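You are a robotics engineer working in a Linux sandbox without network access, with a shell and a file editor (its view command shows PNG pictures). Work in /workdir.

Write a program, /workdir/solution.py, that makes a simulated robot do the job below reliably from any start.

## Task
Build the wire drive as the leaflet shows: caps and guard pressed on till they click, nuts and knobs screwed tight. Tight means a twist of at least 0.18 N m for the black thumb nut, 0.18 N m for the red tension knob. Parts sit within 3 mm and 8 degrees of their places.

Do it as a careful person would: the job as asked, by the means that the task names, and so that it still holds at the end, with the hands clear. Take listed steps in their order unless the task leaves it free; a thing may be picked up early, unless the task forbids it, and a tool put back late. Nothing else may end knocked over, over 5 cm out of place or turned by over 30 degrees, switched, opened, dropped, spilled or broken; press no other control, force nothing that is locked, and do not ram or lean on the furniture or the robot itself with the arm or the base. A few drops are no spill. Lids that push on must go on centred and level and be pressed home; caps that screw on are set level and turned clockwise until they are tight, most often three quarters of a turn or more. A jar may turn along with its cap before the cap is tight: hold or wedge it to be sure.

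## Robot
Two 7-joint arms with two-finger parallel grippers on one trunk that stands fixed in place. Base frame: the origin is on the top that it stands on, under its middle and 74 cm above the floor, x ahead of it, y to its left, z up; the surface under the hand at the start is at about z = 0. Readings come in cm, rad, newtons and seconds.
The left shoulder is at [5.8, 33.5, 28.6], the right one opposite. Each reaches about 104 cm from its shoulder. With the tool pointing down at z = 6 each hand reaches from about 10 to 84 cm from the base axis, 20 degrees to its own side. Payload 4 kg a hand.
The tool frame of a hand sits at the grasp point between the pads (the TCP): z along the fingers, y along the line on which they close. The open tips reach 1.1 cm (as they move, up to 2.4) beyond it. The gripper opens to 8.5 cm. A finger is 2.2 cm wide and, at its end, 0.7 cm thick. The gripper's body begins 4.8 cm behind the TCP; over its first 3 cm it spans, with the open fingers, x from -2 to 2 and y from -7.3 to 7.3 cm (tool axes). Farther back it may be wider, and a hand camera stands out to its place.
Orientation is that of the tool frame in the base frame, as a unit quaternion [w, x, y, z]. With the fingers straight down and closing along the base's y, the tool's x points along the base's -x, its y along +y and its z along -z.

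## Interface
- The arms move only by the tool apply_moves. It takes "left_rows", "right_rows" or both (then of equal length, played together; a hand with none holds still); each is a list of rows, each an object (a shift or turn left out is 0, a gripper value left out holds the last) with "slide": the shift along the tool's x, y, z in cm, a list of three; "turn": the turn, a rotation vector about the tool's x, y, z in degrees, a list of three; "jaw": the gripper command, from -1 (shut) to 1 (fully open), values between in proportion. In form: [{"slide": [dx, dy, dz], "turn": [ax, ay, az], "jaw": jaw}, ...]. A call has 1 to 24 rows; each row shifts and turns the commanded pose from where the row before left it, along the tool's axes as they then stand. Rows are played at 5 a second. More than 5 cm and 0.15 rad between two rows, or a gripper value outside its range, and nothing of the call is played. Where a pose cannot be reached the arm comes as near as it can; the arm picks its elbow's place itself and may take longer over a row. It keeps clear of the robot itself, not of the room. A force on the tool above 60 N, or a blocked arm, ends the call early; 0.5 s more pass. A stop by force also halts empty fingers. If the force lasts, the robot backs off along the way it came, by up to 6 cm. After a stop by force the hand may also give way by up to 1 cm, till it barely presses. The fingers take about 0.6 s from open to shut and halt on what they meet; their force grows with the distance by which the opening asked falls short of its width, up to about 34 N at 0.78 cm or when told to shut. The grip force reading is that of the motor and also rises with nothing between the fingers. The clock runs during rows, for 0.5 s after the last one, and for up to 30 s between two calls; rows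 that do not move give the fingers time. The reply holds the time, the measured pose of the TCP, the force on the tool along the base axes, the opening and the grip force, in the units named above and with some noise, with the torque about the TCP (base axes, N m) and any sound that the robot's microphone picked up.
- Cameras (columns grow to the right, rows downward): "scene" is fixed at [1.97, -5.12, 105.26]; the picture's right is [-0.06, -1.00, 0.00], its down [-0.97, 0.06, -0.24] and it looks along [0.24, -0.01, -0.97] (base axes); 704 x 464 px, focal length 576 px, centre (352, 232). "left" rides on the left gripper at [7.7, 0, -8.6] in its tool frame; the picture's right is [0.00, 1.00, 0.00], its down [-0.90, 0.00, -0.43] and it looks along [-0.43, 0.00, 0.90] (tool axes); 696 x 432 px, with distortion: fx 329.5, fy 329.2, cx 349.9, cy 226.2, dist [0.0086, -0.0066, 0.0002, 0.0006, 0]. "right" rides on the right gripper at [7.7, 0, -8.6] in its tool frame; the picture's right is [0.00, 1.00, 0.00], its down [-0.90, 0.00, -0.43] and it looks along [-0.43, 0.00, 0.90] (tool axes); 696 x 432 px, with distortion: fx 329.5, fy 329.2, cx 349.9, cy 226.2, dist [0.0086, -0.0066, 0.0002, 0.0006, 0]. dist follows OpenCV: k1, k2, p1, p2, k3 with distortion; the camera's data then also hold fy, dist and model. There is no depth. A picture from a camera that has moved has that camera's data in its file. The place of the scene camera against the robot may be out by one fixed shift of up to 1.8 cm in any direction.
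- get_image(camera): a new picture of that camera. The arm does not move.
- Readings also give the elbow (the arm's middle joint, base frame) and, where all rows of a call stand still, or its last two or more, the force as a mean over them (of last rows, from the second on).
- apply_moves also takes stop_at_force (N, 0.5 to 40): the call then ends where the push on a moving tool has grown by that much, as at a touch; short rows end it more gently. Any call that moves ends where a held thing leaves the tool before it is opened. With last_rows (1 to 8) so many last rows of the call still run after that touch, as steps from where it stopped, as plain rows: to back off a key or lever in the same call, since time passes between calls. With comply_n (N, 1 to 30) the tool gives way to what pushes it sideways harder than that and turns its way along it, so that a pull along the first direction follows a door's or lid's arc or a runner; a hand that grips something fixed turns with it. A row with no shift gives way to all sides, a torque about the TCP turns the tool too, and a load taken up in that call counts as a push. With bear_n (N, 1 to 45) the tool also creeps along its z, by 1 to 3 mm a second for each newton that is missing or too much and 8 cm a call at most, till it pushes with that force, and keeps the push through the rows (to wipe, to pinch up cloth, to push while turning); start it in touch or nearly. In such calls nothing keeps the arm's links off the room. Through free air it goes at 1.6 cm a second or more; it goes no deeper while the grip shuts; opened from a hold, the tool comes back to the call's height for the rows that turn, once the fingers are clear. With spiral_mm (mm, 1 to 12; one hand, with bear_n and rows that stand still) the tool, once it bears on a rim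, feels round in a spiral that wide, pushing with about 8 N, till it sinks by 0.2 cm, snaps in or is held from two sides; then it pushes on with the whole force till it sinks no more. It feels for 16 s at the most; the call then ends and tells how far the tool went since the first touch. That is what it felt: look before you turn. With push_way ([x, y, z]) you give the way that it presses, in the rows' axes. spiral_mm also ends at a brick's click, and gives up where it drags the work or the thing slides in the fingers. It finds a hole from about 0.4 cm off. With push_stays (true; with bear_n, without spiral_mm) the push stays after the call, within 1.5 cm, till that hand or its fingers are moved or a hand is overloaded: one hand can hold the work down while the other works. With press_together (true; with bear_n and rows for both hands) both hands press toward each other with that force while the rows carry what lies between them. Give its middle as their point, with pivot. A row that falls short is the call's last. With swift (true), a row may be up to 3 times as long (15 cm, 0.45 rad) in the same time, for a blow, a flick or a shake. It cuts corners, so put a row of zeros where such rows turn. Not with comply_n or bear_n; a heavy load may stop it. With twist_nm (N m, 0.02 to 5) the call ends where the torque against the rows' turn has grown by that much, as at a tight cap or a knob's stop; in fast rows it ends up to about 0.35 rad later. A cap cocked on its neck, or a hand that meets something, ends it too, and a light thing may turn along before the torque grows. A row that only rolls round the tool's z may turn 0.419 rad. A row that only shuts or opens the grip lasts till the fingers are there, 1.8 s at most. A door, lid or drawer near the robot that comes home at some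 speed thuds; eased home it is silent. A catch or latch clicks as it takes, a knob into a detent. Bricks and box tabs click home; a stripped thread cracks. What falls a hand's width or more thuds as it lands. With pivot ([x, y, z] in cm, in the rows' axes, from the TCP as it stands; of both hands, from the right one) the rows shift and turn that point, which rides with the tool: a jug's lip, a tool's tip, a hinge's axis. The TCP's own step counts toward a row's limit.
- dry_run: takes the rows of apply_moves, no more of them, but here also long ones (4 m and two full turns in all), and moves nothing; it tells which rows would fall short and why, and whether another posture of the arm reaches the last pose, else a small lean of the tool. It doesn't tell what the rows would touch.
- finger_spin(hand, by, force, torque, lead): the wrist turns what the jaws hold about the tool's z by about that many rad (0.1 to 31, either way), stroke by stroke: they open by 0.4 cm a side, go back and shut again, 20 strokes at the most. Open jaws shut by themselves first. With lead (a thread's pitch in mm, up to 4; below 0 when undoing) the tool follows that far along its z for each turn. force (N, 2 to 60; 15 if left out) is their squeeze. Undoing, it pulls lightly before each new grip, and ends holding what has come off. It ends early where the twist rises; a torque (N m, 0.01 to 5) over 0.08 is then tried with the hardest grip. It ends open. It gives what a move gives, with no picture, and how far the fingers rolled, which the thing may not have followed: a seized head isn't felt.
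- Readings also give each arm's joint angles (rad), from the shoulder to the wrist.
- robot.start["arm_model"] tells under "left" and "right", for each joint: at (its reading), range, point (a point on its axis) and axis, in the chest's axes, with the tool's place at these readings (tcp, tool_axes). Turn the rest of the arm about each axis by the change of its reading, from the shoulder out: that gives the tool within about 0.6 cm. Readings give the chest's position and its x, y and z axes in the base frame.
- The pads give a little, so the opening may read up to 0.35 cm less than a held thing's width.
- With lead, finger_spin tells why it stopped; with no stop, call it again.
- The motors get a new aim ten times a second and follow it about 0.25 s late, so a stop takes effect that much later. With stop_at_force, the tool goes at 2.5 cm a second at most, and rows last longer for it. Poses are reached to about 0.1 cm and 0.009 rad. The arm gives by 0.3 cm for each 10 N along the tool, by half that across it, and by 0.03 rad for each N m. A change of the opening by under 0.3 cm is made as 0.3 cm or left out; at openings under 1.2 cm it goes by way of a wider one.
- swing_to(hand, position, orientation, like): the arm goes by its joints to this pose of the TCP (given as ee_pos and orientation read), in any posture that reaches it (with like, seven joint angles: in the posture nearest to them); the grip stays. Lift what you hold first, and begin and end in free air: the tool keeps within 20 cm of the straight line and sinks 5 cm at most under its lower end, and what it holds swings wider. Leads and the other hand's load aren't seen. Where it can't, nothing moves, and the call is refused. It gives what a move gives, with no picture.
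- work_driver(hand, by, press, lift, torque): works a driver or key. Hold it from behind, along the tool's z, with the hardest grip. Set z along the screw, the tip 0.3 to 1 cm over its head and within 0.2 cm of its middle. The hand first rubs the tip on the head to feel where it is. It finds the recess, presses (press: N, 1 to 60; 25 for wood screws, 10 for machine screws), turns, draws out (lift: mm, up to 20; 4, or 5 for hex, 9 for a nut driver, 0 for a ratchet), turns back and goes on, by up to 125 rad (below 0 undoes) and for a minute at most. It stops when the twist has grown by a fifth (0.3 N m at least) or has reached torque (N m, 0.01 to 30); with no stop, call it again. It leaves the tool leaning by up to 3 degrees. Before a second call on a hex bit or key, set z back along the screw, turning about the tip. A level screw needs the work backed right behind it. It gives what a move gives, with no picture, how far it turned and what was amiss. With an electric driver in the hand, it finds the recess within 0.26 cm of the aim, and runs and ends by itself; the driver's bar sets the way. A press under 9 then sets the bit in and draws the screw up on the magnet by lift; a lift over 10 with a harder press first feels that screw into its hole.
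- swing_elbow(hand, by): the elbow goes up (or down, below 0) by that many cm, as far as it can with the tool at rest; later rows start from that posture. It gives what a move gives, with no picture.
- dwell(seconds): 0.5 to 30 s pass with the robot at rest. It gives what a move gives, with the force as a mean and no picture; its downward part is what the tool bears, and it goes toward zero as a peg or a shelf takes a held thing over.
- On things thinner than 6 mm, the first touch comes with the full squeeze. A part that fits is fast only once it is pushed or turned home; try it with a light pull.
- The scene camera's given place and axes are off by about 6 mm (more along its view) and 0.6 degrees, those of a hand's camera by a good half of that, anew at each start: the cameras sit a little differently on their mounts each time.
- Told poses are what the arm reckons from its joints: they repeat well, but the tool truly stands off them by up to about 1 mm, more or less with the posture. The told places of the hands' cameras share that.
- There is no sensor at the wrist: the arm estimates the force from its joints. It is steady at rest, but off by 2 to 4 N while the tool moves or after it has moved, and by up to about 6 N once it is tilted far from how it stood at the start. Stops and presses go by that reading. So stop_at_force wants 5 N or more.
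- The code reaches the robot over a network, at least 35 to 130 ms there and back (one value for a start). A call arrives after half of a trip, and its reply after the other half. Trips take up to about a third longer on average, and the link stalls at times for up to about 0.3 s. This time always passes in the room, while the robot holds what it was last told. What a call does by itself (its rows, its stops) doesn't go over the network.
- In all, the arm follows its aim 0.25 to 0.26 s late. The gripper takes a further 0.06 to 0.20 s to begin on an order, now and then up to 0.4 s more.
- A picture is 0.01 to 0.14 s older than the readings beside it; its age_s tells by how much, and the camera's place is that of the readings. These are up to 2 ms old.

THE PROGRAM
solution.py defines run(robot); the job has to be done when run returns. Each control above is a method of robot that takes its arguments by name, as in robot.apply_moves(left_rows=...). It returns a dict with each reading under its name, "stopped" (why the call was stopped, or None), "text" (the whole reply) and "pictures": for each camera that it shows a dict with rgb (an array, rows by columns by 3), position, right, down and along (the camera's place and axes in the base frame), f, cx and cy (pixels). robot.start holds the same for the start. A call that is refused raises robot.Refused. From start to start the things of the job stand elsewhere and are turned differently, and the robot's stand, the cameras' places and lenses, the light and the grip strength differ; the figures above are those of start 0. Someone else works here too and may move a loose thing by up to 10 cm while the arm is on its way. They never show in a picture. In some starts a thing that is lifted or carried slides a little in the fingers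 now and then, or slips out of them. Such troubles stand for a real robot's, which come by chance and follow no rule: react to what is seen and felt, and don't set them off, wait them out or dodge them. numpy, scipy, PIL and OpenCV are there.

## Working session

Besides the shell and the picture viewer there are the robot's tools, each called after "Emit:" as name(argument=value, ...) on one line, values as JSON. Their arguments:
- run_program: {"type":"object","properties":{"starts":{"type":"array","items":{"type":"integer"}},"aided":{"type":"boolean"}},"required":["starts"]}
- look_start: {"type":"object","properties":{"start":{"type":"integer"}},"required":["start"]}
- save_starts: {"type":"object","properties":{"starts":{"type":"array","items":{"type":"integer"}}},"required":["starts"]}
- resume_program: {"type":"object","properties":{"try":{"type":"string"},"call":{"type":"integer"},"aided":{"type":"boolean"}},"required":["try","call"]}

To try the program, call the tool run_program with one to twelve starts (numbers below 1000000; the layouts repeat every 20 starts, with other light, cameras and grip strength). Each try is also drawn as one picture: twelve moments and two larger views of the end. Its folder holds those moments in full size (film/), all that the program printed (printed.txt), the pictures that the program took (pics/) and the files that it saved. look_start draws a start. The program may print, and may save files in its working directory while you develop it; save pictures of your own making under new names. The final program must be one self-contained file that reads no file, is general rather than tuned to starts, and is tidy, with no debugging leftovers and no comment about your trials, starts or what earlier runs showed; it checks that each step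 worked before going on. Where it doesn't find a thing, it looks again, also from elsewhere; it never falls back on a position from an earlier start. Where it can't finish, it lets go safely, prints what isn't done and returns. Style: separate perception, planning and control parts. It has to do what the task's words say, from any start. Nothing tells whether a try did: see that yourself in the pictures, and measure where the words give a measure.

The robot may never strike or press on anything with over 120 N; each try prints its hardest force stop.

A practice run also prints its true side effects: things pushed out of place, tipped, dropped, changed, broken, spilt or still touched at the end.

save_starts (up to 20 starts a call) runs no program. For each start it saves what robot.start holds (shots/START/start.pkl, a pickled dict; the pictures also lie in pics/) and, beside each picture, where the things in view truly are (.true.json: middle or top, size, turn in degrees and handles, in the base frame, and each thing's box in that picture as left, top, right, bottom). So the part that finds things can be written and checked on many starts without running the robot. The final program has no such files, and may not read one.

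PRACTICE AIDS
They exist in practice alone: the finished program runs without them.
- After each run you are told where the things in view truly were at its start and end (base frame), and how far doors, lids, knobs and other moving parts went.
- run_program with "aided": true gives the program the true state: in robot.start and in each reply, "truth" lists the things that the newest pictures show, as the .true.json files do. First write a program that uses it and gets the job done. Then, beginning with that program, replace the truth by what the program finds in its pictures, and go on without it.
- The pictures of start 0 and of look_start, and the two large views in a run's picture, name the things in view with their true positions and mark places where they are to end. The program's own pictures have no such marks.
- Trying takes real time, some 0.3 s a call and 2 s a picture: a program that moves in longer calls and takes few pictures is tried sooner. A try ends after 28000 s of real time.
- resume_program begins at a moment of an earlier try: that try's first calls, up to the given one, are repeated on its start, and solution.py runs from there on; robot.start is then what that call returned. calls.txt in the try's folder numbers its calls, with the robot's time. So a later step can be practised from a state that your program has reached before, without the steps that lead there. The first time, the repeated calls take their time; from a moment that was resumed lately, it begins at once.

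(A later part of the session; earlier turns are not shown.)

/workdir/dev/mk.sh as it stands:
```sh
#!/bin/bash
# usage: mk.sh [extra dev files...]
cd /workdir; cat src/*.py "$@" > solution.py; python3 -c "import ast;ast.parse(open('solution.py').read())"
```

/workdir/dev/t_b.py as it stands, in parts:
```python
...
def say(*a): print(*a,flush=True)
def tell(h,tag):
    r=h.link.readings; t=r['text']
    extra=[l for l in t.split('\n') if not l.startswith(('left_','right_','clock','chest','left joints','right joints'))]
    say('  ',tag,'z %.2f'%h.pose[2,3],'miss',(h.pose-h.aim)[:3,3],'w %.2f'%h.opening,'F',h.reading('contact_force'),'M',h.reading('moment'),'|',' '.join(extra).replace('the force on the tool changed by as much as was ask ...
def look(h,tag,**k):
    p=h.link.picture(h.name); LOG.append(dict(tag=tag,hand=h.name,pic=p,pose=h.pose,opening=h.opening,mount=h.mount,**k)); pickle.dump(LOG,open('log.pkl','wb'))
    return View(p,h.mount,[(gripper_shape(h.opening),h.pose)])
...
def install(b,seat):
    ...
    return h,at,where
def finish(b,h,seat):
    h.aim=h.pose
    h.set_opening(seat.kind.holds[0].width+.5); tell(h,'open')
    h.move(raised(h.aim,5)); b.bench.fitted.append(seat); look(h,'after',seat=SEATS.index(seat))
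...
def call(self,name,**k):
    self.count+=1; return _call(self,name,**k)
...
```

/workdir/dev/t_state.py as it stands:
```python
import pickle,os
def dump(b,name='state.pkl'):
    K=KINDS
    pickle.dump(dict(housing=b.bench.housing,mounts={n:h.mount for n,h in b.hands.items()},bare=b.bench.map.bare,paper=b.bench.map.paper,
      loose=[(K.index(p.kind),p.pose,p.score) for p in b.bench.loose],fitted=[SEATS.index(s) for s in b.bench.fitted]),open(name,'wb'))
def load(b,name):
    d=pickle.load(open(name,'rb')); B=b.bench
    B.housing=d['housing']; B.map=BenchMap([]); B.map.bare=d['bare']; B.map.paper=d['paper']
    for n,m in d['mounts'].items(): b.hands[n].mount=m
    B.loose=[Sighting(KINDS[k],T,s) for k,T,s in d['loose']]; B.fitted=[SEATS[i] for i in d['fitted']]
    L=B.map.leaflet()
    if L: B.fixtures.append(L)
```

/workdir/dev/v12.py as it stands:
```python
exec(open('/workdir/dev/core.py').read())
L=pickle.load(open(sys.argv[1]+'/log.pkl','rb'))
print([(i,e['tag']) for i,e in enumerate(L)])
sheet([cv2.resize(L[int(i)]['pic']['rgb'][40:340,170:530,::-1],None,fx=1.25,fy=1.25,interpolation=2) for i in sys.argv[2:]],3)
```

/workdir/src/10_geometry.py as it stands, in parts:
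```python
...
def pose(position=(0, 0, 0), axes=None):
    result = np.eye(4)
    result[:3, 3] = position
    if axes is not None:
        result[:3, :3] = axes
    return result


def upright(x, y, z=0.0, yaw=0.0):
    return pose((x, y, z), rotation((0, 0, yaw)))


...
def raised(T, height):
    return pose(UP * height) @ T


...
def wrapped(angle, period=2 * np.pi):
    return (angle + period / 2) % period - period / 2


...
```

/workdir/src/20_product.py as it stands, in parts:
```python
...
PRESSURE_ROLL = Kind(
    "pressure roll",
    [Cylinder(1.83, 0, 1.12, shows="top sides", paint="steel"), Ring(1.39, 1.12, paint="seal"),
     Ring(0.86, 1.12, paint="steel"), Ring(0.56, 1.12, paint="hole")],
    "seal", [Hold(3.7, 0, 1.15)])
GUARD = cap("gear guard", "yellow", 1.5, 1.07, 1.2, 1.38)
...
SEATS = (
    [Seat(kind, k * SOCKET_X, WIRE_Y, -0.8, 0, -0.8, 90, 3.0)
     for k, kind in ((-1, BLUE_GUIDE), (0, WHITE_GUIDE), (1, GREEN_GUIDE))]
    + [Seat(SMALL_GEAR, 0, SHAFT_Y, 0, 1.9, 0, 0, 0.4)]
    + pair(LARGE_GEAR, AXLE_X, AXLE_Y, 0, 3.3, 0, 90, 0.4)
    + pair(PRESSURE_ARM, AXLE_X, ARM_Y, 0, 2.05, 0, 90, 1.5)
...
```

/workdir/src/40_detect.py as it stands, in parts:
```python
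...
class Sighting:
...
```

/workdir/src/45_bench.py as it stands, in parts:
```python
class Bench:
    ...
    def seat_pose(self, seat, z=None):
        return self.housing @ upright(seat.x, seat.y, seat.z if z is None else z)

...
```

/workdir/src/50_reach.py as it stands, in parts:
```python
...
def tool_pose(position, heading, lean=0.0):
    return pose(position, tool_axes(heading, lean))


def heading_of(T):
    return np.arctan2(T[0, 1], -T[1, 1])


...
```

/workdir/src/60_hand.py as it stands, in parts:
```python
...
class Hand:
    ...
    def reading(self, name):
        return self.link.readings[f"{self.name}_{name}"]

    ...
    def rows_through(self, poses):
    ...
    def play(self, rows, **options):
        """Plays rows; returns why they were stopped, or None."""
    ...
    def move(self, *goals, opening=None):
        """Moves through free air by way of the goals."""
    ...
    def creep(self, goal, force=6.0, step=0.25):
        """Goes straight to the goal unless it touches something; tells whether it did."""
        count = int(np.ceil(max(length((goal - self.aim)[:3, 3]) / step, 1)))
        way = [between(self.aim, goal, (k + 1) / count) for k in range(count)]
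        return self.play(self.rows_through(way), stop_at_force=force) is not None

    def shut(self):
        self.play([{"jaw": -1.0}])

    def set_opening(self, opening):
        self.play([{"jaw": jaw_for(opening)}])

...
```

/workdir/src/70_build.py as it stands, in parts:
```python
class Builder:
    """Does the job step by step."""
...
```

Emit:
resume_program(try="012_start0", call=190)

```text
start 0: the program ran to its end; ended at 456 s after 41 calls; force stops 0; side effects: none; picture: runs/013_start0/film.png
truly, at the start (base frame, cm): small gear middle [44.3, 19.1, 0.6], turned -116.0 degrees; blue wire guide middle [50.3, 11.9, 2.0], turned -156.0 degrees; white wire guide middle [57.4, 14.9, 2.0], turned -29.0 degrees; green wire guide middle [26.0, 30.8, 2.0], turned 59.0 degrees; large gear middle [47.4, 28.6, 0.6], turned 13.0 degrees; grooved feed roll middle [18.4, 13.3, 0.6], turned 170.0 degrees; pressure arm middle [34.8, -32.9, 1.6], turned 140.0 degrees; pressure roll middle [18.0, -28.2, 0.6], turned 27.0 degrees; large gear middle [21.3, 4.9, 0.6], turned -155.0 degrees; grooved feed roll middle [37.2, 25.9, 0.6], turned -100.0 degrees; pressure arm middle [50.2, -40.2, 1.6], turned -129.0 degrees; pressure roll middle [32.5, -23.3, 0.6], turned -129.0 degrees; gear guard middle [22.9, -37.3, 0.7], turned 101.0 degrees; black thumb nut middle [28.0, 22.0, 1.5], turned -6.0 degrees; axle cap middle [25.4, -50.1, 0.6], turned -65.0 degrees; red tension knob middle [43.6, -32.0, 1.1], turned -82.0 degrees
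truly, at the end (base frame, cm): small gear middle [29.5, -6.0, 5.0], turned -102.0 degrees; blue wire guide middle [32.8, 1.5, 5.6], turned 90.0 degrees; white wire guide middle [32.8, -6.0, 5.6], turned -90.0 degrees; green wire guide middle [32.9, -13.5, 5.6], turned 89.0 degrees; large gear middle [31.0, -9.6, 5.0], turned -74.0 degrees; grooved feed roll middle [31.0, -9.6, 6.2], turned -89.0 degrees; pressure arm middle [34.8, -9.6, 6.0], turned -90.0 degrees; pressure roll middle [34.8, -9.6, 6.2], turned 130.0 degrees; large gear middle [31.0, -2.4, 5.0], turned 174.0 degrees; grooved feed roll middle [31.0, -2.4, 6.2], turned -130.0 degrees; pressure arm middle [34.8, -2.3, 6.0], turned -90.0 degrees; pressure roll middle [34.8, -2.3, 6.2], turned -175.0 degrees; gear guard middle [29.6, -6.0, 6.5], turned -166.0 degrees; black thumb nut middle [28.0, 22.0, 1.5], turned -6.0 degrees; red tension knob middle [43.6, -32.0, 1.1], turned -82.0 degrees; black thumb nut middle [34.4, 18.5, 1.5], turned -113.0 degrees
pressure roll 3.6 right shift [ 17.93 -28.22   0.56] call 0
  seen [-0.06  0.01 -0.  ] 0.0 agree 0.90 open 5.300000000000001
   down z 2.94 miss [0.08 0.01 0.09] w 5.28 F [1.7, 0.9, -0.2] M [0.03, -0.07, 0.22] | 
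   shut z 2.94 miss [ 0.09 -0.01  0.09] w 3.68 F [1.9, 0.8, -0.3] M [0.04, -0.05, 0.19] | 
  held [ 0.94 -0.11  2.87] change [ 0.04 -0.11 -0.  ] [ 0.69  1.87 -0.  ] agree 0.75
   set down z 2.95 miss [0. 0. 0.] w 3.68 F [3.6, 1.6, -0.2] M [-0.14, 0.24, -0.22] | stopped in row 13 (right hand): FORCE
   [ 38.98 -39.01   0.01]
pressure roll 3.6 right direct [ 39.   -39.     0.56] call 9
  seen [ 0.04  0.06 -0.  ] 0.0 agree 0.94 open 5.300000000000001
   down z 2.81 miss [-0.02 -0.04 -0.04] w 5.19 F [1.6, -0.1, -0.9] M [0.11, 0.09, 0.13] | 
   shut z 2.83 miss [-0.02 -0.02 -0.02] w 3.64 F [1.7, 0.1, -0.5] M [0.14, 0.09, 0.13] | 
  held [-0.02 -0.02  2.83] change [-0.02 -0.02 -0.  ] [-0.06  0.06 -0.  ] agree 0.91
  housing [ 0.01  0.01 -0.03] 0.05 agree 0.94
  above [-0.04 -0.    3.43]
   lower z 9.12 miss [-0.04 -0.01 -0.03] w 3.64 F [2.5, -0.1, -2.3] M [0.01, 0.13, 0.06] | 
  touch False [ 0.01 -0.03  1.92] call 17
   open z 9.11 miss [-0.01 -0.01 -0.01] w 4.16 F [2.4, 0.1, -1.6] M [-0.01, 0.1, 0.05] | 
gear guard 0 right shift [ 22.88 -37.27   0.69] call 20
  seen [ 0.   -0.01  0.  ] 0.0 agree 0.93 open 4.6
   down z 2.91 miss [-0.05 -0.01 -0.03] w 4.56 F [1.6, 0.0, 0.1] M [-0.01, -0.03, 0.15] | 
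   shut z 2.92 miss [-0.05 -0.02 -0.02] w 2.93 F [1.6, 0.0, -0.1] M [-0.01, -0.02, 0.16] | 
  held [ 0.89 -0.09  2.75] change [ 0.02 -0.09 -0.04] [ 0.06  0.14 -0.  ] agree 0.98
   set down z 2.91 miss [0. 0. 0.] w 2.93 F [1.3, -0.7, -0.8] M [0.03, 0.07, 0.01] | stopped in row 13 (right hand): FORCE
   [ 39.04 -39.     0.02]
gear guard 0 right direct [ 39.   -39.     0.69] call 29
  seen [ 0.06 -0.01  0.  ] 0.0 agree 0.92 open 4.6
   down z 2.96 miss [ 0.09 -0.06 -0.06] w 4.52 F [1.2, -1.9, -1.9] M [0.3, 0.13, -0.03] | 
   shut z 2.97 miss [ 0.06 -0.05 -0.05] w 2.93 F [1.9, -1.5, -2.3] M [0.15, 0.19, -0.17] | 
  held [-0.02  0.06  2.89] change [ 0.05  0.06 -0.08] [-0.09 -0.25 -0.  ] agree 0.93
  housing [ 0.05 -0.02  0.  ] 0.05 agree 0.97
  above [0.07 0.03 2.17]
   lower z 9.14 miss [ 0.04 -0.07  0.09] w 2.93 F [0.9, 0.5, 1.5] M [-0.12, -0.02, 0.02] | 
  touch False [0.07 0.06 1.84] call 37
   open z 9.08 miss [-0.01  0.01 -0.06] w 3.51 F [2.4, -0.4, 1.2] M [-0.11, 0.02, -0.02] |
```

```bash
cd /workdir && python3 dev/v12.py runs/013_start0 0 3 4 8 9 10; tail -1 runs/013_start0/calls.txt
cat > dev/t_c.py <<'E'
def run(robot):
    np.set_printoptions(precision=2,suppress=True,linewidth=170)
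    b=Builder(robot); load(b,'/workdir/runs/013_start0/state.pkl'); B=b.bench
    h=b.hands['right']; seat=SEATS[12]
    T=tool_pose(B.seat_pose(seat,1.38+2.4+1.5+.6)[:3,3],heading_of(h.aim))
    h.shut(); h.move(T)
    def top(): return h.pose[2,3]-2.4-4.4-1.38
    h.creep(raised(T,-1.2),5,.1); tell(h,'touch'); say(top())
    for k in range(14):
        h.play(h.rows_through([raised(h.aim,-.1)])); tell(h,'push %.2f %.2f'%(top(),top()+h.aim[2,3]-h.pose[2,3]))
        if h.reading('contact_force')[2]>28: break
    h.move(raised(h.aim,5)); h.set_opening(4); look(h,'x')
    seat=SEATS[13]
    h,at,where=install(b,seat)
    for k in range(14):
        h.play(h.rows_through([raised(h.aim,-.1)])); tell(h,'push %.2f'%where()[2])
        if h.reading('contact_force')[2]>28: break
    look(h,'x')
    finish(b,h,seat); dump(b)
E
dev/mk.sh dev/t_state.py dev/t_b.py dev/t_c.py
```

```text
[(0, 'look'), (1, 'carry'), (2, 'look'), (3, 'hover'), (4, 'after'), (5, 'look'), (6, 'carry'), (7, 'look'), (8, 'hover'), (9, 'guard'), (10, 'after')]
231 455.7 s get_image
```

View /workdir/view/a.png

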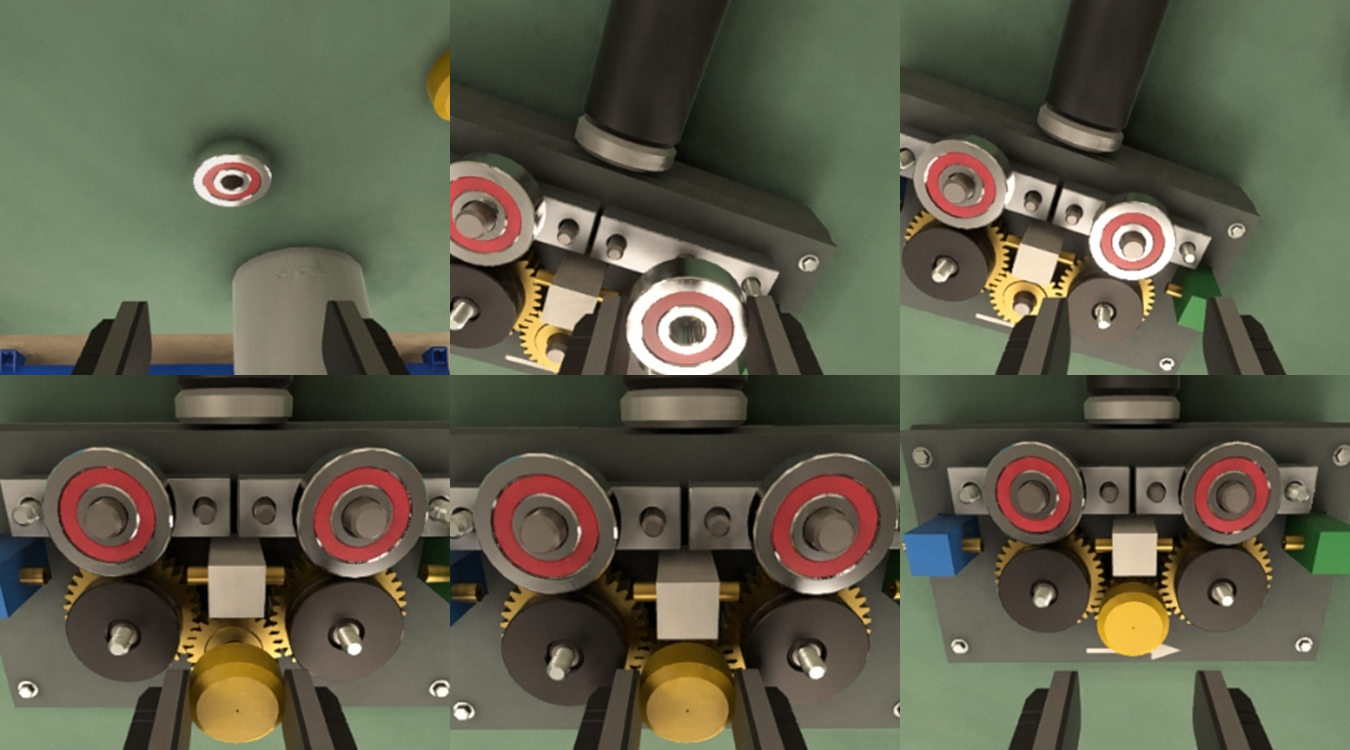

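Emit:
resume_program(try="013_start0", call=231)

```text
start 0: the program crashed; ended at 503 s after 45 calls; force stops 0; side effects: none; picture: runs/014_start0/film.png
truly, at the start (base frame, cm): small gear middle [44.3, 19.1, 0.6], turned -116.0 degrees; blue wire guide middle [50.3, 11.9, 2.0], turned -156.0 degrees; white wire guide middle [57.4, 14.9, 2.0], turned -29.0 degrees; green wire guide middle [26.0, 30.8, 2.0], turned 59.0 degrees; large gear middle [47.4, 28.6, 0.6], turned 13.0 degrees; grooved feed roll middle [18.4, 13.3, 0.6], turned 170.0 degrees; pressure arm middle [34.8, -32.9, 1.6], turned 140.0 degrees; pressure roll middle [18.0, -28.2, 0.6], turned 27.0 degrees; large gear middle [21.3, 4.9, 0.6], turned -155.0 degrees; grooved feed roll middle [37.2, 25.9, 0.6], turned -100.0 degrees; pressure arm middle [50.2, -40.2, 1.6], turned -129.0 degrees; pressure roll middle [32.5, -23.3, 0.6], turned -129.0 degrees; gear guard middle [22.9, -37.3, 0.7], turned 101.0 degrees; black thumb nut middle [28.0, 22.0, 1.5], turned -6.0 degrees; axle cap middle [25.4, -50.1, 0.6], turned -65.0 degrees; red tension knob middle [43.6, -32.0, 1.1], turned -82.0 degrees
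truly, at the end (base frame, cm): small gear middle [29.5, -6.0, 5.0], turned -102.0 degrees; blue wire guide middle [32.8, 1.5, 5.6], turned 90.0 degrees; white wire guide middle [32.9, -6.0, 5.6], turned -90.0 degrees; green wire guide middle [32.9, -13.5, 5.6], turned 89.0 degrees; large gear middle [31.0, -9.6, 5.0], turned -74.0 degrees; grooved feed roll middle [31.0, -9.6, 6.2], turned -89.0 degrees; pressure arm middle [34.8, -9.5, 6.0], turned -90.0 degrees; pressure roll middle [37.5, -28.3, 0.6], turned 101.0 degrees; large gear middle [31.0, -2.4, 5.0], turned 174.0 degrees; grooved feed roll middle [31.0, -2.4, 6.2], turned -130.0 degrees; pressure arm middle [34.8, -2.4, 6.0], turned -90.0 degrees; pressure roll middle [34.8, -2.4, 6.2], turned -175.0 degrees; gear guard middle [22.9, -37.3, 0.7], turned 101.0 degrees; black thumb nut middle [28.0, 22.0, 1.5], turned -6.0 degrees; red tension knob middle [43.6, -32.0, 1.1], turned -82.0 degrees; black thumb nut middle [34.4, 18.5, 1.5], turned -113.0 degrees
.02] w 1.68 F [0.9, -0.9, -1.4] M [0.12, 0.06, 0.07] | 
  held [-0.07  0.04  2.7 ] change [-0.03  0.04 -0.02] [-0.13 -0.72 -0.  ] agree 0.92
  housing [0.01 0.   0.01] 0.12 agree 0.92
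  above [0.04 0.01 3.37]
   lower z 9.69 miss [0. 0. 0.] w 1.68 F [1.8, -0.5, -0.3] M [0.1, 0.33, 0.08] | stopped in row 7 (right hand): FORCE
  touch True [0.01 0.04 2.59] call 28
   push 2.59 z 9.69 miss [ 0.   -0.04  0.1 ] w 1.68 F [1.9, 0.8, 1.4] M [0.11, 0.35, 0.08] | 
   push 2.58 z 9.68 miss [ 0.01 -0.04  0.19] w 1.68 F [1.5, -0.5, 3.9] M [0.09, 0.34, 0.08] | 
   push 2.57 z 9.67 miss [ 0.01 -0.04  0.28] w 1.68 F [1.2, -1.0, 6.3] M [0.07, 0.36, 0.09] | 
   push 2.57 z 9.67 miss [ 0.02 -0.02  0.38] w 1.68 F [0.7, -1.5, 8.6] M [0.07, 0.36, 0.08] | 
   push 2.57 z 9.67 miss [0.02 0.   0.48] w 1.68 F [0.5, -2.0, 10.7] M [0.07, 0.38, 0.08] | 
   push 2.56 z 9.66 miss [ 0.02 -0.01  0.57] w 1.68 F [-0.1, -1.2, 13.1] M [0.08, 0.38, 0.08] | 
   push 2.46 z 9.56 miss [-0.01  0.01  0.57] w 1.68 F [-0.6, -1.3, 13.0] M [0.05, 0.48, 0.07] | heard: snap
   push 2.46 z 9.56 miss [-0.01  0.01  0.67] w 1.68 F [-0.1, -1.4, 14.8] M [0.02, 0.47, 0.07] | 
   push 2.46 z 9.56 miss [-0.01  0.01  0.77] w 1.68 F [-0.6, -2.0, 17.1] M [0.02, 0.47, 0.08] | 
   push 2.45 z 9.55 miss [-0.01  0.01  0.86] w 1.68 F [-0.9, -2.4, 19.2] M [0.02, 0.45, 0.09] | 
   push 2.45 z 9.55 miss [0.   0.01 0.96] w 1.68 F [-1.2, -3.0, 21.6] M [0.03, 0.47, 0.1] | 
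   push 2.44 z 9.54 miss [0.   0.01 1.05] w 1.68 F [-1.8, -3.5, 23.7] M [0.02, 0.44, 0.1] | 
   push 2.38 z 9.48 miss [0.03 0.01 1.09] w 1.68 F [-2.0, -3.1, 24.0] M [-0.05, 0.39, 0.1] | 
   push 2.26 z 9.36 miss [0.03 0.03 1.07] w 1.64 F [-1.9, -3.0, 24.3] M [-0.07, 0.44, 0.1] | 
   open z 9.36 miss [-0.01 -0.08  0.  ] w 2.16 F [1.8, -0.4, -1.8] M [0.01, 0.28, 0.07] | 
Traceback (most recent call last):
  File "solution.py", line 1516, in run
    finish(b,h,seat); dump(b)
    ~~~~~~^^^^^^^^^^
  File "solution.py", line 1489, in finish
    h.move(raised(h.aim,5)); b.bench.fitted.append(seat); look(h,'after',seat=SEATS.index(seat))
    ~~~~~~^^^^^^^^^^^^^^^^^
  File "solution.py", line 1323, in move
    raise Trouble(f"the {self.name} hand did not arrive ({stop or 'out of reach'})")
<run_path>.Trouble: the right hand did not arrive (out of reach)
```

```bash
cd /workdir
python3 - <<'E'
s=open('dev/t_b.py').read()
s=s.replace("def finish(b,h,seat):\n    h.aim=h.pose\n","def finish(b,h,seat):\n")
open('dev/t_b.py','w').write(s)
E
cat > dev/t_c.py <<'E'
def run(robot):
    np.set_printoptions(precision=2,suppress=True,linewidth=170)
    b=Builder(robot); load(b,'/workdir/runs/013_start0/state.pkl'); B=b.bench
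    B.fitted=SEATS[:11]; B.loose+=[Sighting(PRESSURE_ROLL,upright(37.5,-28.3)),Sighting(GUARD,upright(22.9,-37.3))]
    h,at,where=install(b,SEATS[11]); finish(b,h,SEATS[11])
    seat=SEATS[12]; h,at,where=install(b,seat); finish(b,h,seat)
    T=tool_pose(B.seat_pose(seat,1.38+2.4+1.5+.6)[:3,3],heading_of(h.aim))
    h.shut(); h.move(T)
    def top(): return h.pose[2,3]-2.4-4.4-1.38
    h.creep(raised(T,-1.2),5,.1); tell(h,'touch'); say(top())
    for k in range(7):
        h.play(h.rows_through([raised(h.aim,-.2)])); tell(h,'push %.2f'%top())
        if h.reading('contact_force')[2]>28: break
    h.move(raised(h.aim,5)); h.set_opening(4); look(h,'x'); dump(b)
    for seat in (SEATS[15],SEATS[17]):
        h,at,where=install(b,seat); look(h,'x')
        for k in range(3):
            r=b.link.call('finger_spin',hand=h.name,by=20,force=15,torque=.25,lead=1.0); h.aim=h.pose; tell(h,'spin %.2f'%where()[2]); look(h,'x')
            if r['stopped']: break
        say(r['text'][-600:]); say(list(r))
        h.move(raised(h.aim,5)); B.fitted.append(seat); look(h,'x'); dump(b)
E
dev/mk.sh dev/t_state.py dev/t_b.py dev/t_c.py
```

```text
(no output)
```

Emit:
resume_program(try="013_start0", call=231)

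```text
start 0: the program ran to its end; ended at 934 s after 88 calls; force stops 0; side effects: none; picture: runs/015_start0/film.png
truly, at the start (base frame, cm): small gear middle [44.3, 19.1, 0.6], turned -116.0 degrees; blue wire guide middle [50.3, 11.9, 2.0], turned -156.0 degrees; white wire guide middle [57.4, 14.9, 2.0], turned -29.0 degrees; green wire guide middle [26.0, 30.8, 2.0], turned 59.0 degrees; large gear middle [47.4, 28.6, 0.6], turned 13.0 degrees; grooved feed roll middle [18.4, 13.3, 0.6], turned 170.0 degrees; pressure arm middle [34.8, -32.9, 1.6], turned 140.0 degrees; pressure roll middle [18.0, -28.2, 0.6], turned 27.0 degrees; large gear middle [21.3, 4.9, 0.6], turned -155.0 degrees; grooved feed roll middle [37.2, 25.9, 0.6], turned -100.0 degrees; pressure arm middle [50.2, -40.2, 1.6], turned -129.0 degrees; pressure roll middle [32.5, -23.3, 0.6], turned -129.0 degrees; gear guard middle [22.9, -37.3, 0.7], turned 101.0 degrees; black thumb nut middle [28.0, 22.0, 1.5], turned -6.0 degrees; axle cap middle [25.4, -50.1, 0.6], turned -65.0 degrees; red tension knob middle [43.6, -32.0, 1.1], turned -82.0 degrees
truly, at the end (base frame, cm): small gear middle [29.5, -6.0, 5.0], turned -102.0 degrees; blue wire guide middle [32.8, 1.6, 5.6], turned 90.0 degrees; white wire guide middle [32.8, -6.0, 5.6], turned -90.0 degrees; green wire guide middle [32.9, -13.5, 5.6], turned 89.0 degrees; large gear middle [31.0, -9.6, 5.0], turned -74.0 degrees; grooved feed roll middle [31.0, -9.6, 6.2], turned -89.0 degrees; pressure arm middle [34.8, -9.6, 6.0], turned -90.0 degrees; pressure roll middle [34.9, -9.5, 6.2], turned 117.0 degrees; large gear middle [31.1, -2.4, 5.0], turned 174.0 degrees; grooved feed roll middle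 [31.0, -2.3, 6.2], turned -130.0 degrees; pressure arm middle [34.8, -2.3, 6.0], turned -90.0 degrees; pressure roll middle [34.8, -2.3, 6.2], turned -175.0 degrees; gear guard middle [29.6, -6.0, 6.3], turned -166.0 degrees; black thumb nut middle [28.0, 22.0, 1.5], turned -6.0 degrees; black thumb nut middle [31.0, -2.4, 8.3], turned -109.0 degrees; red tension knob middle [34.8, 0.3, 7.7], turned -40.0 degrees
3.5
   down z 3.16 miss [-0.05 -0.1  -0.09] w 3.49 F [1.0, -0.3, -0.5] M [0.14, -0.05, 0.06] | 
   shut z 3.16 miss [-0.05 -0.11 -0.09] w 2.52 F [1.0, -0.3, -0.5] M [0.13, -0.05, 0.05] | 
  held [-3.1  -0.06  3.37] change [-0.02 -0.06  0.01] [0.09 0.76 0.  ] agree 0.66
   set down z 4.30 miss [0. 0. 0.] w 2.52 F [1.0, -2.6, -3.0] M [0.61, -0.11, 0.24] | stopped in row 12 (right hand): FORCE
   [ 48.   -24.07   0.02]
red tension knob -6.3 right direct [ 48.   -24.     2.09] call 71
  seen [ 0.04 -0.11  0.  ] 0.0 agree 0.79 open 4.1
   down z 5.40 miss [-0.01 -0.01 -0.01] w 3.96 F [1.3, 0.0, -1.3] M [0.11, 0.12, 0.05] | 
   shut z 5.41 miss [-0.01 -0.02  0.  ] w 2.48 F [1.3, -0.1, -1.3] M [0.11, 0.13, 0.04] | 
  held [ 0.03 -0.07  5.42] change [-0.   -0.06  0.01] [ 0.22 -1.69  0.  ] agree 0.61
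  housing [0.01 0.02 0.01] 0.02 agree 0.89
  above [0.01 0.03 2.29]
   lower z 11.60 miss [0. 0. 0.] w 2.48 F [0.5, 0.1, -2.4] M [0.01, 0.01, 0.15] | stopped in row 5 (right hand): FORCE
  touch True [-0.05  0.    1.77] call 79
   spin 1.70 z 11.53 miss [0. 0. 0.] w 3.72 F [1.8, -1.8, 0.1] M [0.2, 0.19, 0.11] | fingers rolled: 16.93 strokes: 6
   spin 1.64 z 11.47 miss [0. 0. 0.] w 3.72 F [1.8, -0.9, -0.3] M [0.01, 0.26, -0.04] | fingers rolled: 12.392 strokes: 5
   spin 1.52 z 11.35 miss [0. 0. 0.] w 3.64 F [2.1, 0.3, -2.0] M [0.01, 0.24, 0.0] | fingers rolled: 8.308 strokes: 5 stopped: the twist at the wrist rose to the torque asked for
1.508, 0.016, 1.415, 0.316]
left_elbow: [14.09, 36.9, 69.7]
right_ee_pos: [34.78, 0.29, 11.35]
right_orientation: [-0.011, 0.886, -0.463, 0.005]
right_contact_force: [2.1, 0.3, -2.0]
right_mean force: [2.01, 0.35, -1.96]
right_moment: [0.01, 0.24, 0.0]
right_gripper_width: 3.64
right_finger_force: 0.0
right_joint angles: [1.121, 0.546, 0.375, 1.85, -0.272, 0.77, -1.564]
right_elbow: [16.1, -13.4, 64.39]
chest position: [-0.01, 0.0, 28.57]
chest axes: [[1.0, 0.0, 0.0], [0.0, 1.0, 0.0], [0.0, 0.0, 1.0]]
fingers rolled: 8.308
strokes: 5
stopped: the twist at the wrist rose to the torque asked for
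['stopped', 'text', 'clock', 'left_ee_pos', 'left_orientation', 'left_contact_force', 'left_mean force', 'left_moment', 'left_gripper_width', 'left_finger_force', 'left_joint angles', 'left_elbow', 'right_ee_pos', 'right_orientation', 'right_contact_force', 'right_mean force', 'right_moment', 'right_gripper_width', 'right_finger_force', 'right_joint angles', 'right_elbow', 'chest position', 'chest axes', 'fingers rolled', 'strokes', 'pictures']
```

```bash
cd /workdir && sed -n '10,62p' runs/015_start0/printed.txt | grep -v '^left_\|^right_\|^chest\|down z\|shut z' | cut -c1-230; tail -22 runs/015_start0/calls.txt | tr '\n' ';'; python3 dev/v12.py runs/015_start0 8 10 11 14 16 17 19 21 24
```

```text
   open z 9.24 miss [ 0.02 -0.    0.03] w 4.20 F [2.9, -0.9, -1.0] M [-0.01, 0.28, 0.14] | 
gear guard 0 right shift [ 22.9  -37.3    0.69] call 11
  seen [0.01 0.01 0.  ] 0.0 agree 0.94 open 4.6
  held [ 0.79 -0.06  2.75] change [ 0.02 -0.06 -0.03] [ 0.16  0.17 -0.  ] agree 1.00
   [ 38.99 -39.02   0.01]
gear guard 0 right direct [ 39.   -39.     0.69] call 20
  seen [ 0.05 -0.06  0.  ] 0.0 agree 0.94 open 4.6
  held [-0.05  0.01  2.99] change [ 0.    0.02 -0.02] [-0.26 -0.45 -0.  ] agree 0.97
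  housing [ 0.03  0.01 -0.01] 0.05 agree 0.94
  above [0.08 0.04 2.1 ]
   lower z 9.16 miss [0.05 0.01 0.02] w 2.93 F [0.6, -0.3, -0.9] M [-0.04, 0.03, 0.0] | 
  touch False [-0.01  0.06  1.77] call 28
   open z 9.15 miss [0.05 0.01 0.01] w 3.51 F [0.9, -0.4, -1.3] M [-0.01, 0.02, 0.01] | 
   touch z 9.56 miss [0. 0. 0.] w 0.00 F [1.8, -0.3, 0.1] M [-0.09, 0.08, 0.16] | stopped in row 10 (right hand): FORCE
1.38
   push 1.37 z 9.55 miss [0.   0.01 0.19] w 0.00 F [1.3, -1.1, 4.5] M [-0.1, 0.09, 0.16] | 
   push 1.35 z 9.53 miss [0.01 0.01 0.37] w 0.00 F [0.6, -2.1, 9.7] M [-0.13, 0.11, 0.16] | 
   push 1.34 z 9.52 miss [0.02 0.02 0.56] w 0.00 F [0.2, -3.0, 14.8] M [-0.16, 0.14, 0.15] | 
   push 1.25 z 9.43 miss [ 0.02 -0.01  0.67] w 0.00 F [-0.5, -3.5, 18.6] M [-0.23, 0.15, 0.16] | heard: snap
   push 1.24 z 9.42 miss [0.03 0.   0.86] w 0.00 F [-1.0, -4.3, 23.3] M [-0.22, 0.17, 0.15] | 
   push 1.24 z 9.42 miss [0.03 0.01 1.06] w 0.00 F [-1.3, -5.1, 28.7] M [-0.26, 0.22, 0.16] | 
black thumb nut -3.6 left direct [34.42 18.46  1.5 ] call 43
  seen [ 0.05 -0.02  0.  ] 0.0 agree 0.97 open 4.1
  held [-0.13  0.04  4.23] change [-0.    0.04 -0.03] [-0.09  0.72 -0.  ] agree 0.84
  housing [-0.04 -0.03 -0.04] -0.00 agree 0.87
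  above [-0.02  0.11  3.66]
   lower z 11.67 miss [0. 0. 0.] w 2.48 F [0.4, -1.7, 1.2] M [0.29, 0.05, 0.01] | stopped in row 6 (left hand): FORCE
  touch True [0.02 0.05 3.08] call 52
   spin 2.93 z 11.52 miss [0. 0. 0.] w 3.72 F [0.3, -2.2, -0.2] M [0.41, -0.05, 0.25] | fingers rolled: 17.279 strokes: 6
   spin 2.80 z 11.39 miss [0. 0. 0.] w 3.72 F [2.1, -0.6, -0.7] M [0.09, 0.13, 0.29] | fingers rolled: 12.566 strokes: 5
   spin 2.77 z 11.36 miss [0. 0. 0.] w 3.72 F [0.2, -1.1, 0.3] M [0.14, -0.03, 0.14] | fingers rolled: 8.308 strokes: 5 stopped: the twist at the wrist rose to the torque asked for
0.524, 0.887, 1.244]
fingers rolled: 8.308
strokes: 5
298 732.1 s apply_moves;299 732.2 s get_image;300 735.6 s apply_moves;301 736.6 s apply_moves;302 738.0 s apply_moves;303 742.5 s apply_moves;304 742.6 s get_image;305 745.9 s apply_moves;306 747.5 s apply_moves;307 750.9 s apply_moves;308 751.0 s get_image;309 751.9 s apply_moves;310 753.5 s apply_moves;311 753.6 s get_image;312 820.0 s finger_spin;313 820.1 s get_image;314 879.4 s finger_spin;315 879.5 s get_image;316 932.6 s finger_spin;317 932.7 s get_image;318 933.8 s apply_moves;319 933.9 s get_image;[(0, 'look'), (1, 'hover'), (2, 'after'), (3, 'look'), (4, 'carry'), (5, 'look'), (6, 'hover'), (7, 'after'), (8, 'x'), (9, 'look'), (10, 'hover'), (11, 'x'), (12, 'x'), (13, 'x'), (14, 'x'), (15, 'x'), (16, 'look'), (17, 'carry'), (18, 'look'), (19, 'hover'), (20, 'x'), (21, 'x'), (22, 'x'), (23, 'x'), (24, 'x')]
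```

View /workdir/view/a.png

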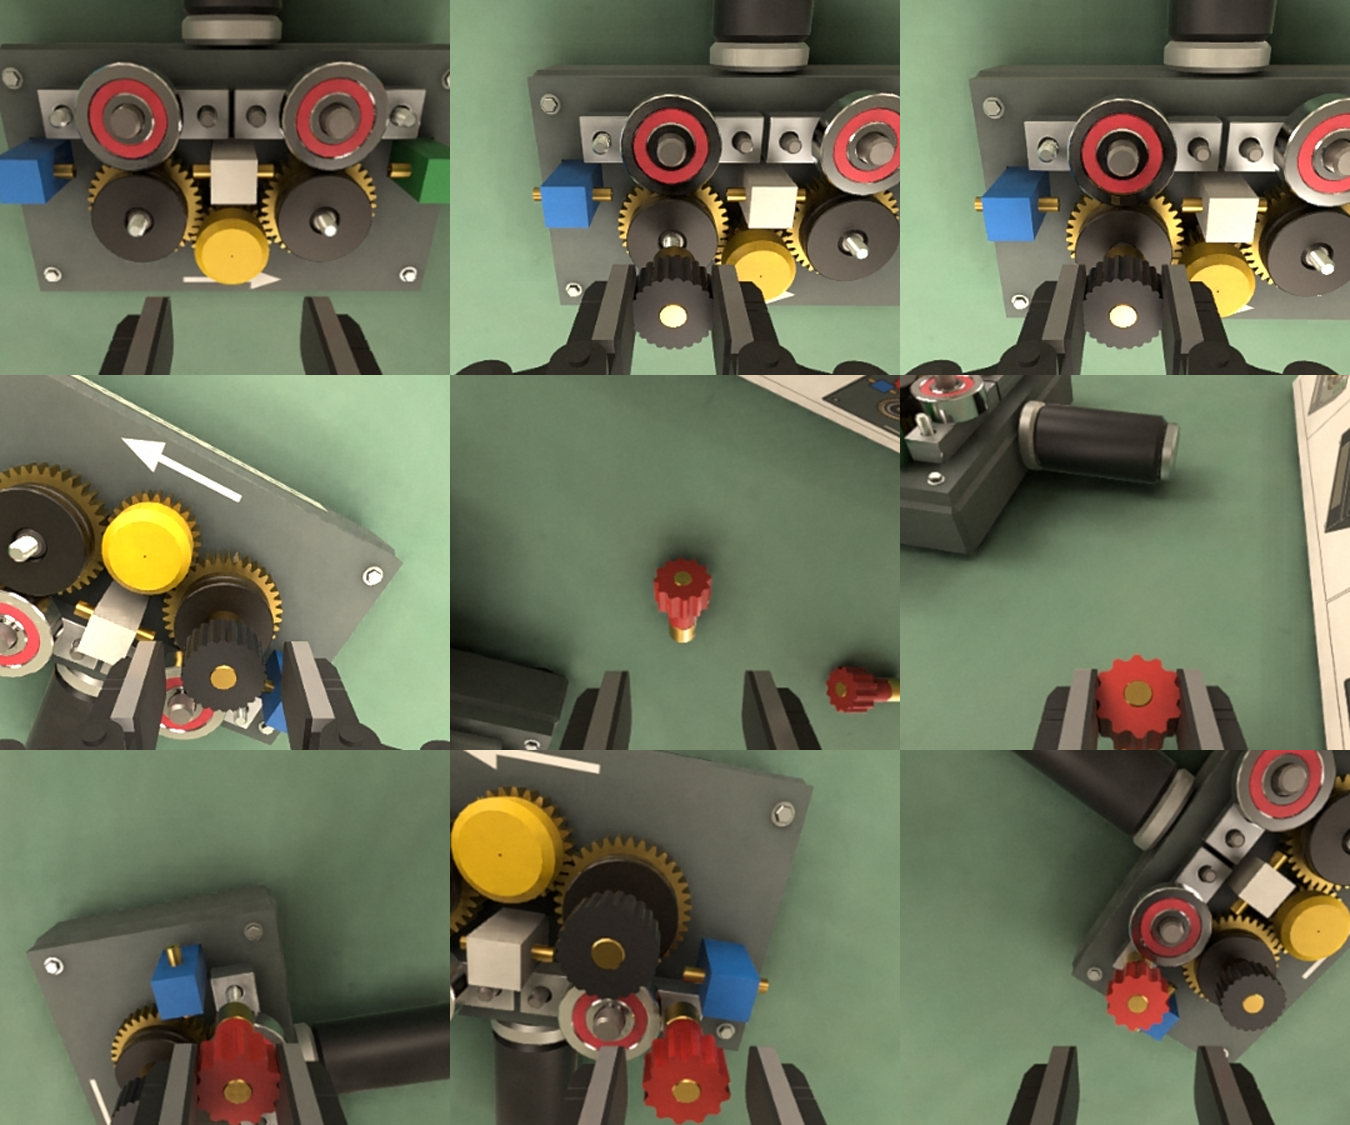

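```bash
cd /workdir
cat > dev/t_c.py <<'E'
def run(robot):
    np.set_printoptions(precision=2,suppress=True,linewidth=170)
    b=Builder(robot); load(b,'/workdir/runs/015_start0/state.pkl'); B=b.bench
    h=b.hands['right']; say(h.reading('moment'),h.opening); h.shut(); say(h.reading('moment'),h.opening,h.reading('finger_force'))
    y0=heading_of(h.pose); out=[]
    for k in range(24):
        s=h.play([{'turn':[0,0,1.5]}]); t=h.link.readings['text']
        out.append('%.1f/%.1f:%.2f%s'%(1.5*(k+1),np.degrees(wrapped(y0-heading_of(h.pose))),h.reading('moment')[2],' '+t[t.index('heard'):][:30] if 'heard' in t else ''))
    say(' '.join(out)); out=[]
    for k in range(24):
        s=h.play([{'turn':[0,0,-1.5]}]); t=h.link.readings['text']
        out.append('%.1f:%.2f%s'%(np.degrees(wrapped(y0-heading_of(h.pose))),h.reading('moment')[2],' '+t[t.index('heard'):][:30] if 'heard' in t else ''))
    say(' '.join(out))
E
dev/mk.sh dev/t_state.py dev/t_b.py dev/t_c.py
```

```text
(no output)
```

Emit:
resume_program(try="015_start0", call=317)

```text
start 0: the program ran to its end; ended at 972 s after 49 calls; force stops 0; side effects: drive knob is still touched; picture: runs/016_start0/film.png
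truly, at the start (base frame, cm): small gear middle [44.3, 19.1, 0.6], turned -116.0 degrees; blue wire guide middle [50.3, 11.9, 2.0], turned -156.0 degrees; white wire guide middle [57.4, 14.9, 2.0], turned -29.0 degrees; green wire guide middle [26.0, 30.8, 2.0], turned 59.0 degrees; large gear middle [47.4, 28.6, 0.6], turned 13.0 degrees; grooved feed roll middle [18.4, 13.3, 0.6], turned 170.0 degrees; pressure arm middle [34.8, -32.9, 1.6], turned 140.0 degrees; pressure roll middle [18.0, -28.2, 0.6], turned 27.0 degrees; large gear middle [21.3, 4.9, 0.6], turned -155.0 degrees; grooved feed roll middle [37.2, 25.9, 0.6], turned -100.0 degrees; pressure arm middle [50.2, -40.2, 1.6], turned -129.0 degrees; pressure roll middle [32.5, -23.3, 0.6], turned -129.0 degrees; gear guard middle [22.9, -37.3, 0.7], turned 101.0 degrees; black thumb nut middle [28.0, 22.0, 1.5], turned -6.0 degrees; axle cap middle [25.4, -50.1, 0.6], turned -65.0 degrees; red tension knob middle [43.6, -32.0, 1.1], turned -82.0 degrees
truly, at the end (base frame, cm): small gear middle [29.5, -6.0, 5.0], turned -102.0 degrees; blue wire guide middle [32.9, 1.5, 5.6], turned 90.0 degrees; white wire guide middle [32.8, -6.0, 5.6], turned -90.0 degrees; green wire guide middle [32.9, -13.5, 5.6], turned 89.0 degrees; large gear middle [31.0, -9.6, 5.0], turned -74.0 degrees; grooved feed roll middle [31.0, -9.6, 6.2], turned -89.0 degrees; pressure arm middle [34.8, -9.6, 6.0], turned -90.0 degrees; pressure roll middle [34.9, -9.6, 6.2], turned 117.0 degrees; large gear middle [31.1, -2.4, 5.0], turned 174.0 degrees; grooved feed roll middle [31.0, -2.4, 6.2], turned -130.0 degrees; pressure arm middle [34.8, -2.3, 6.0], turned -90.0 degrees; pressure roll middle [34.8, -2.3, 6.2],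 turned -175.0 degrees; gear guard middle [29.6, -6.0, 6.3], turned -166.0 degrees; black thumb nut middle [28.0, 22.0, 1.5], turned -6.0 degrees; axle cap middle [25.4, -50.1, 0.6], turned -65.0 degrees; black thumb nut middle [31.0, -2.4, 8.3], turned -109.0 degrees
[0.08, -0.01, 0.01] 3.64
[0.12, -0.02, 0.0] 2.44 34.1
1.5/1.1:0.31 3.0/2.4:0.40 4.5/4.1:0.33 6.0/5.4:0.44 7.5/6.9:0.40 9.0/8.3:0.34 10.5/10.0:0.43 12.0/11.2:0.59 13.5/12.8:0.34 15.0/14.3:0.48 16.5/15.8:0.34 18.0/17.2:0.50 19.5/18.5:0.52 21.0/19.9:0.32 22.5/21.6:0.51 24.0/23.0:0.44 25.5/24.5:0.63 27.0/26.2:0.61 28.5/27.5:0.46 30.0/29.3:0.64 31.5/30.7:0.47 33.0/32.2:0.52 34.5/33.6:0.51 36.0/35.2:0.50
35.2:0.04 33.9:-0.30 32.2:-0.32 30.9:-0.29 29.2:-0.30 27.4:-0.32 26.0:-0.25 24.7:-0.24 22.8:-0.33 21.6:-0.31 20.1:-0.35 18.8:-0.42 17.5:-0.38 15.8:-0.36 14.3:-0.31 12.8:-0.18 11.3:-0.24 9.7:-0.31 7.9:-0.34 6.6:-0.36 5.2:-0.22 3.7:-0.28 2.0:-0.19 0.5:-0.19
```

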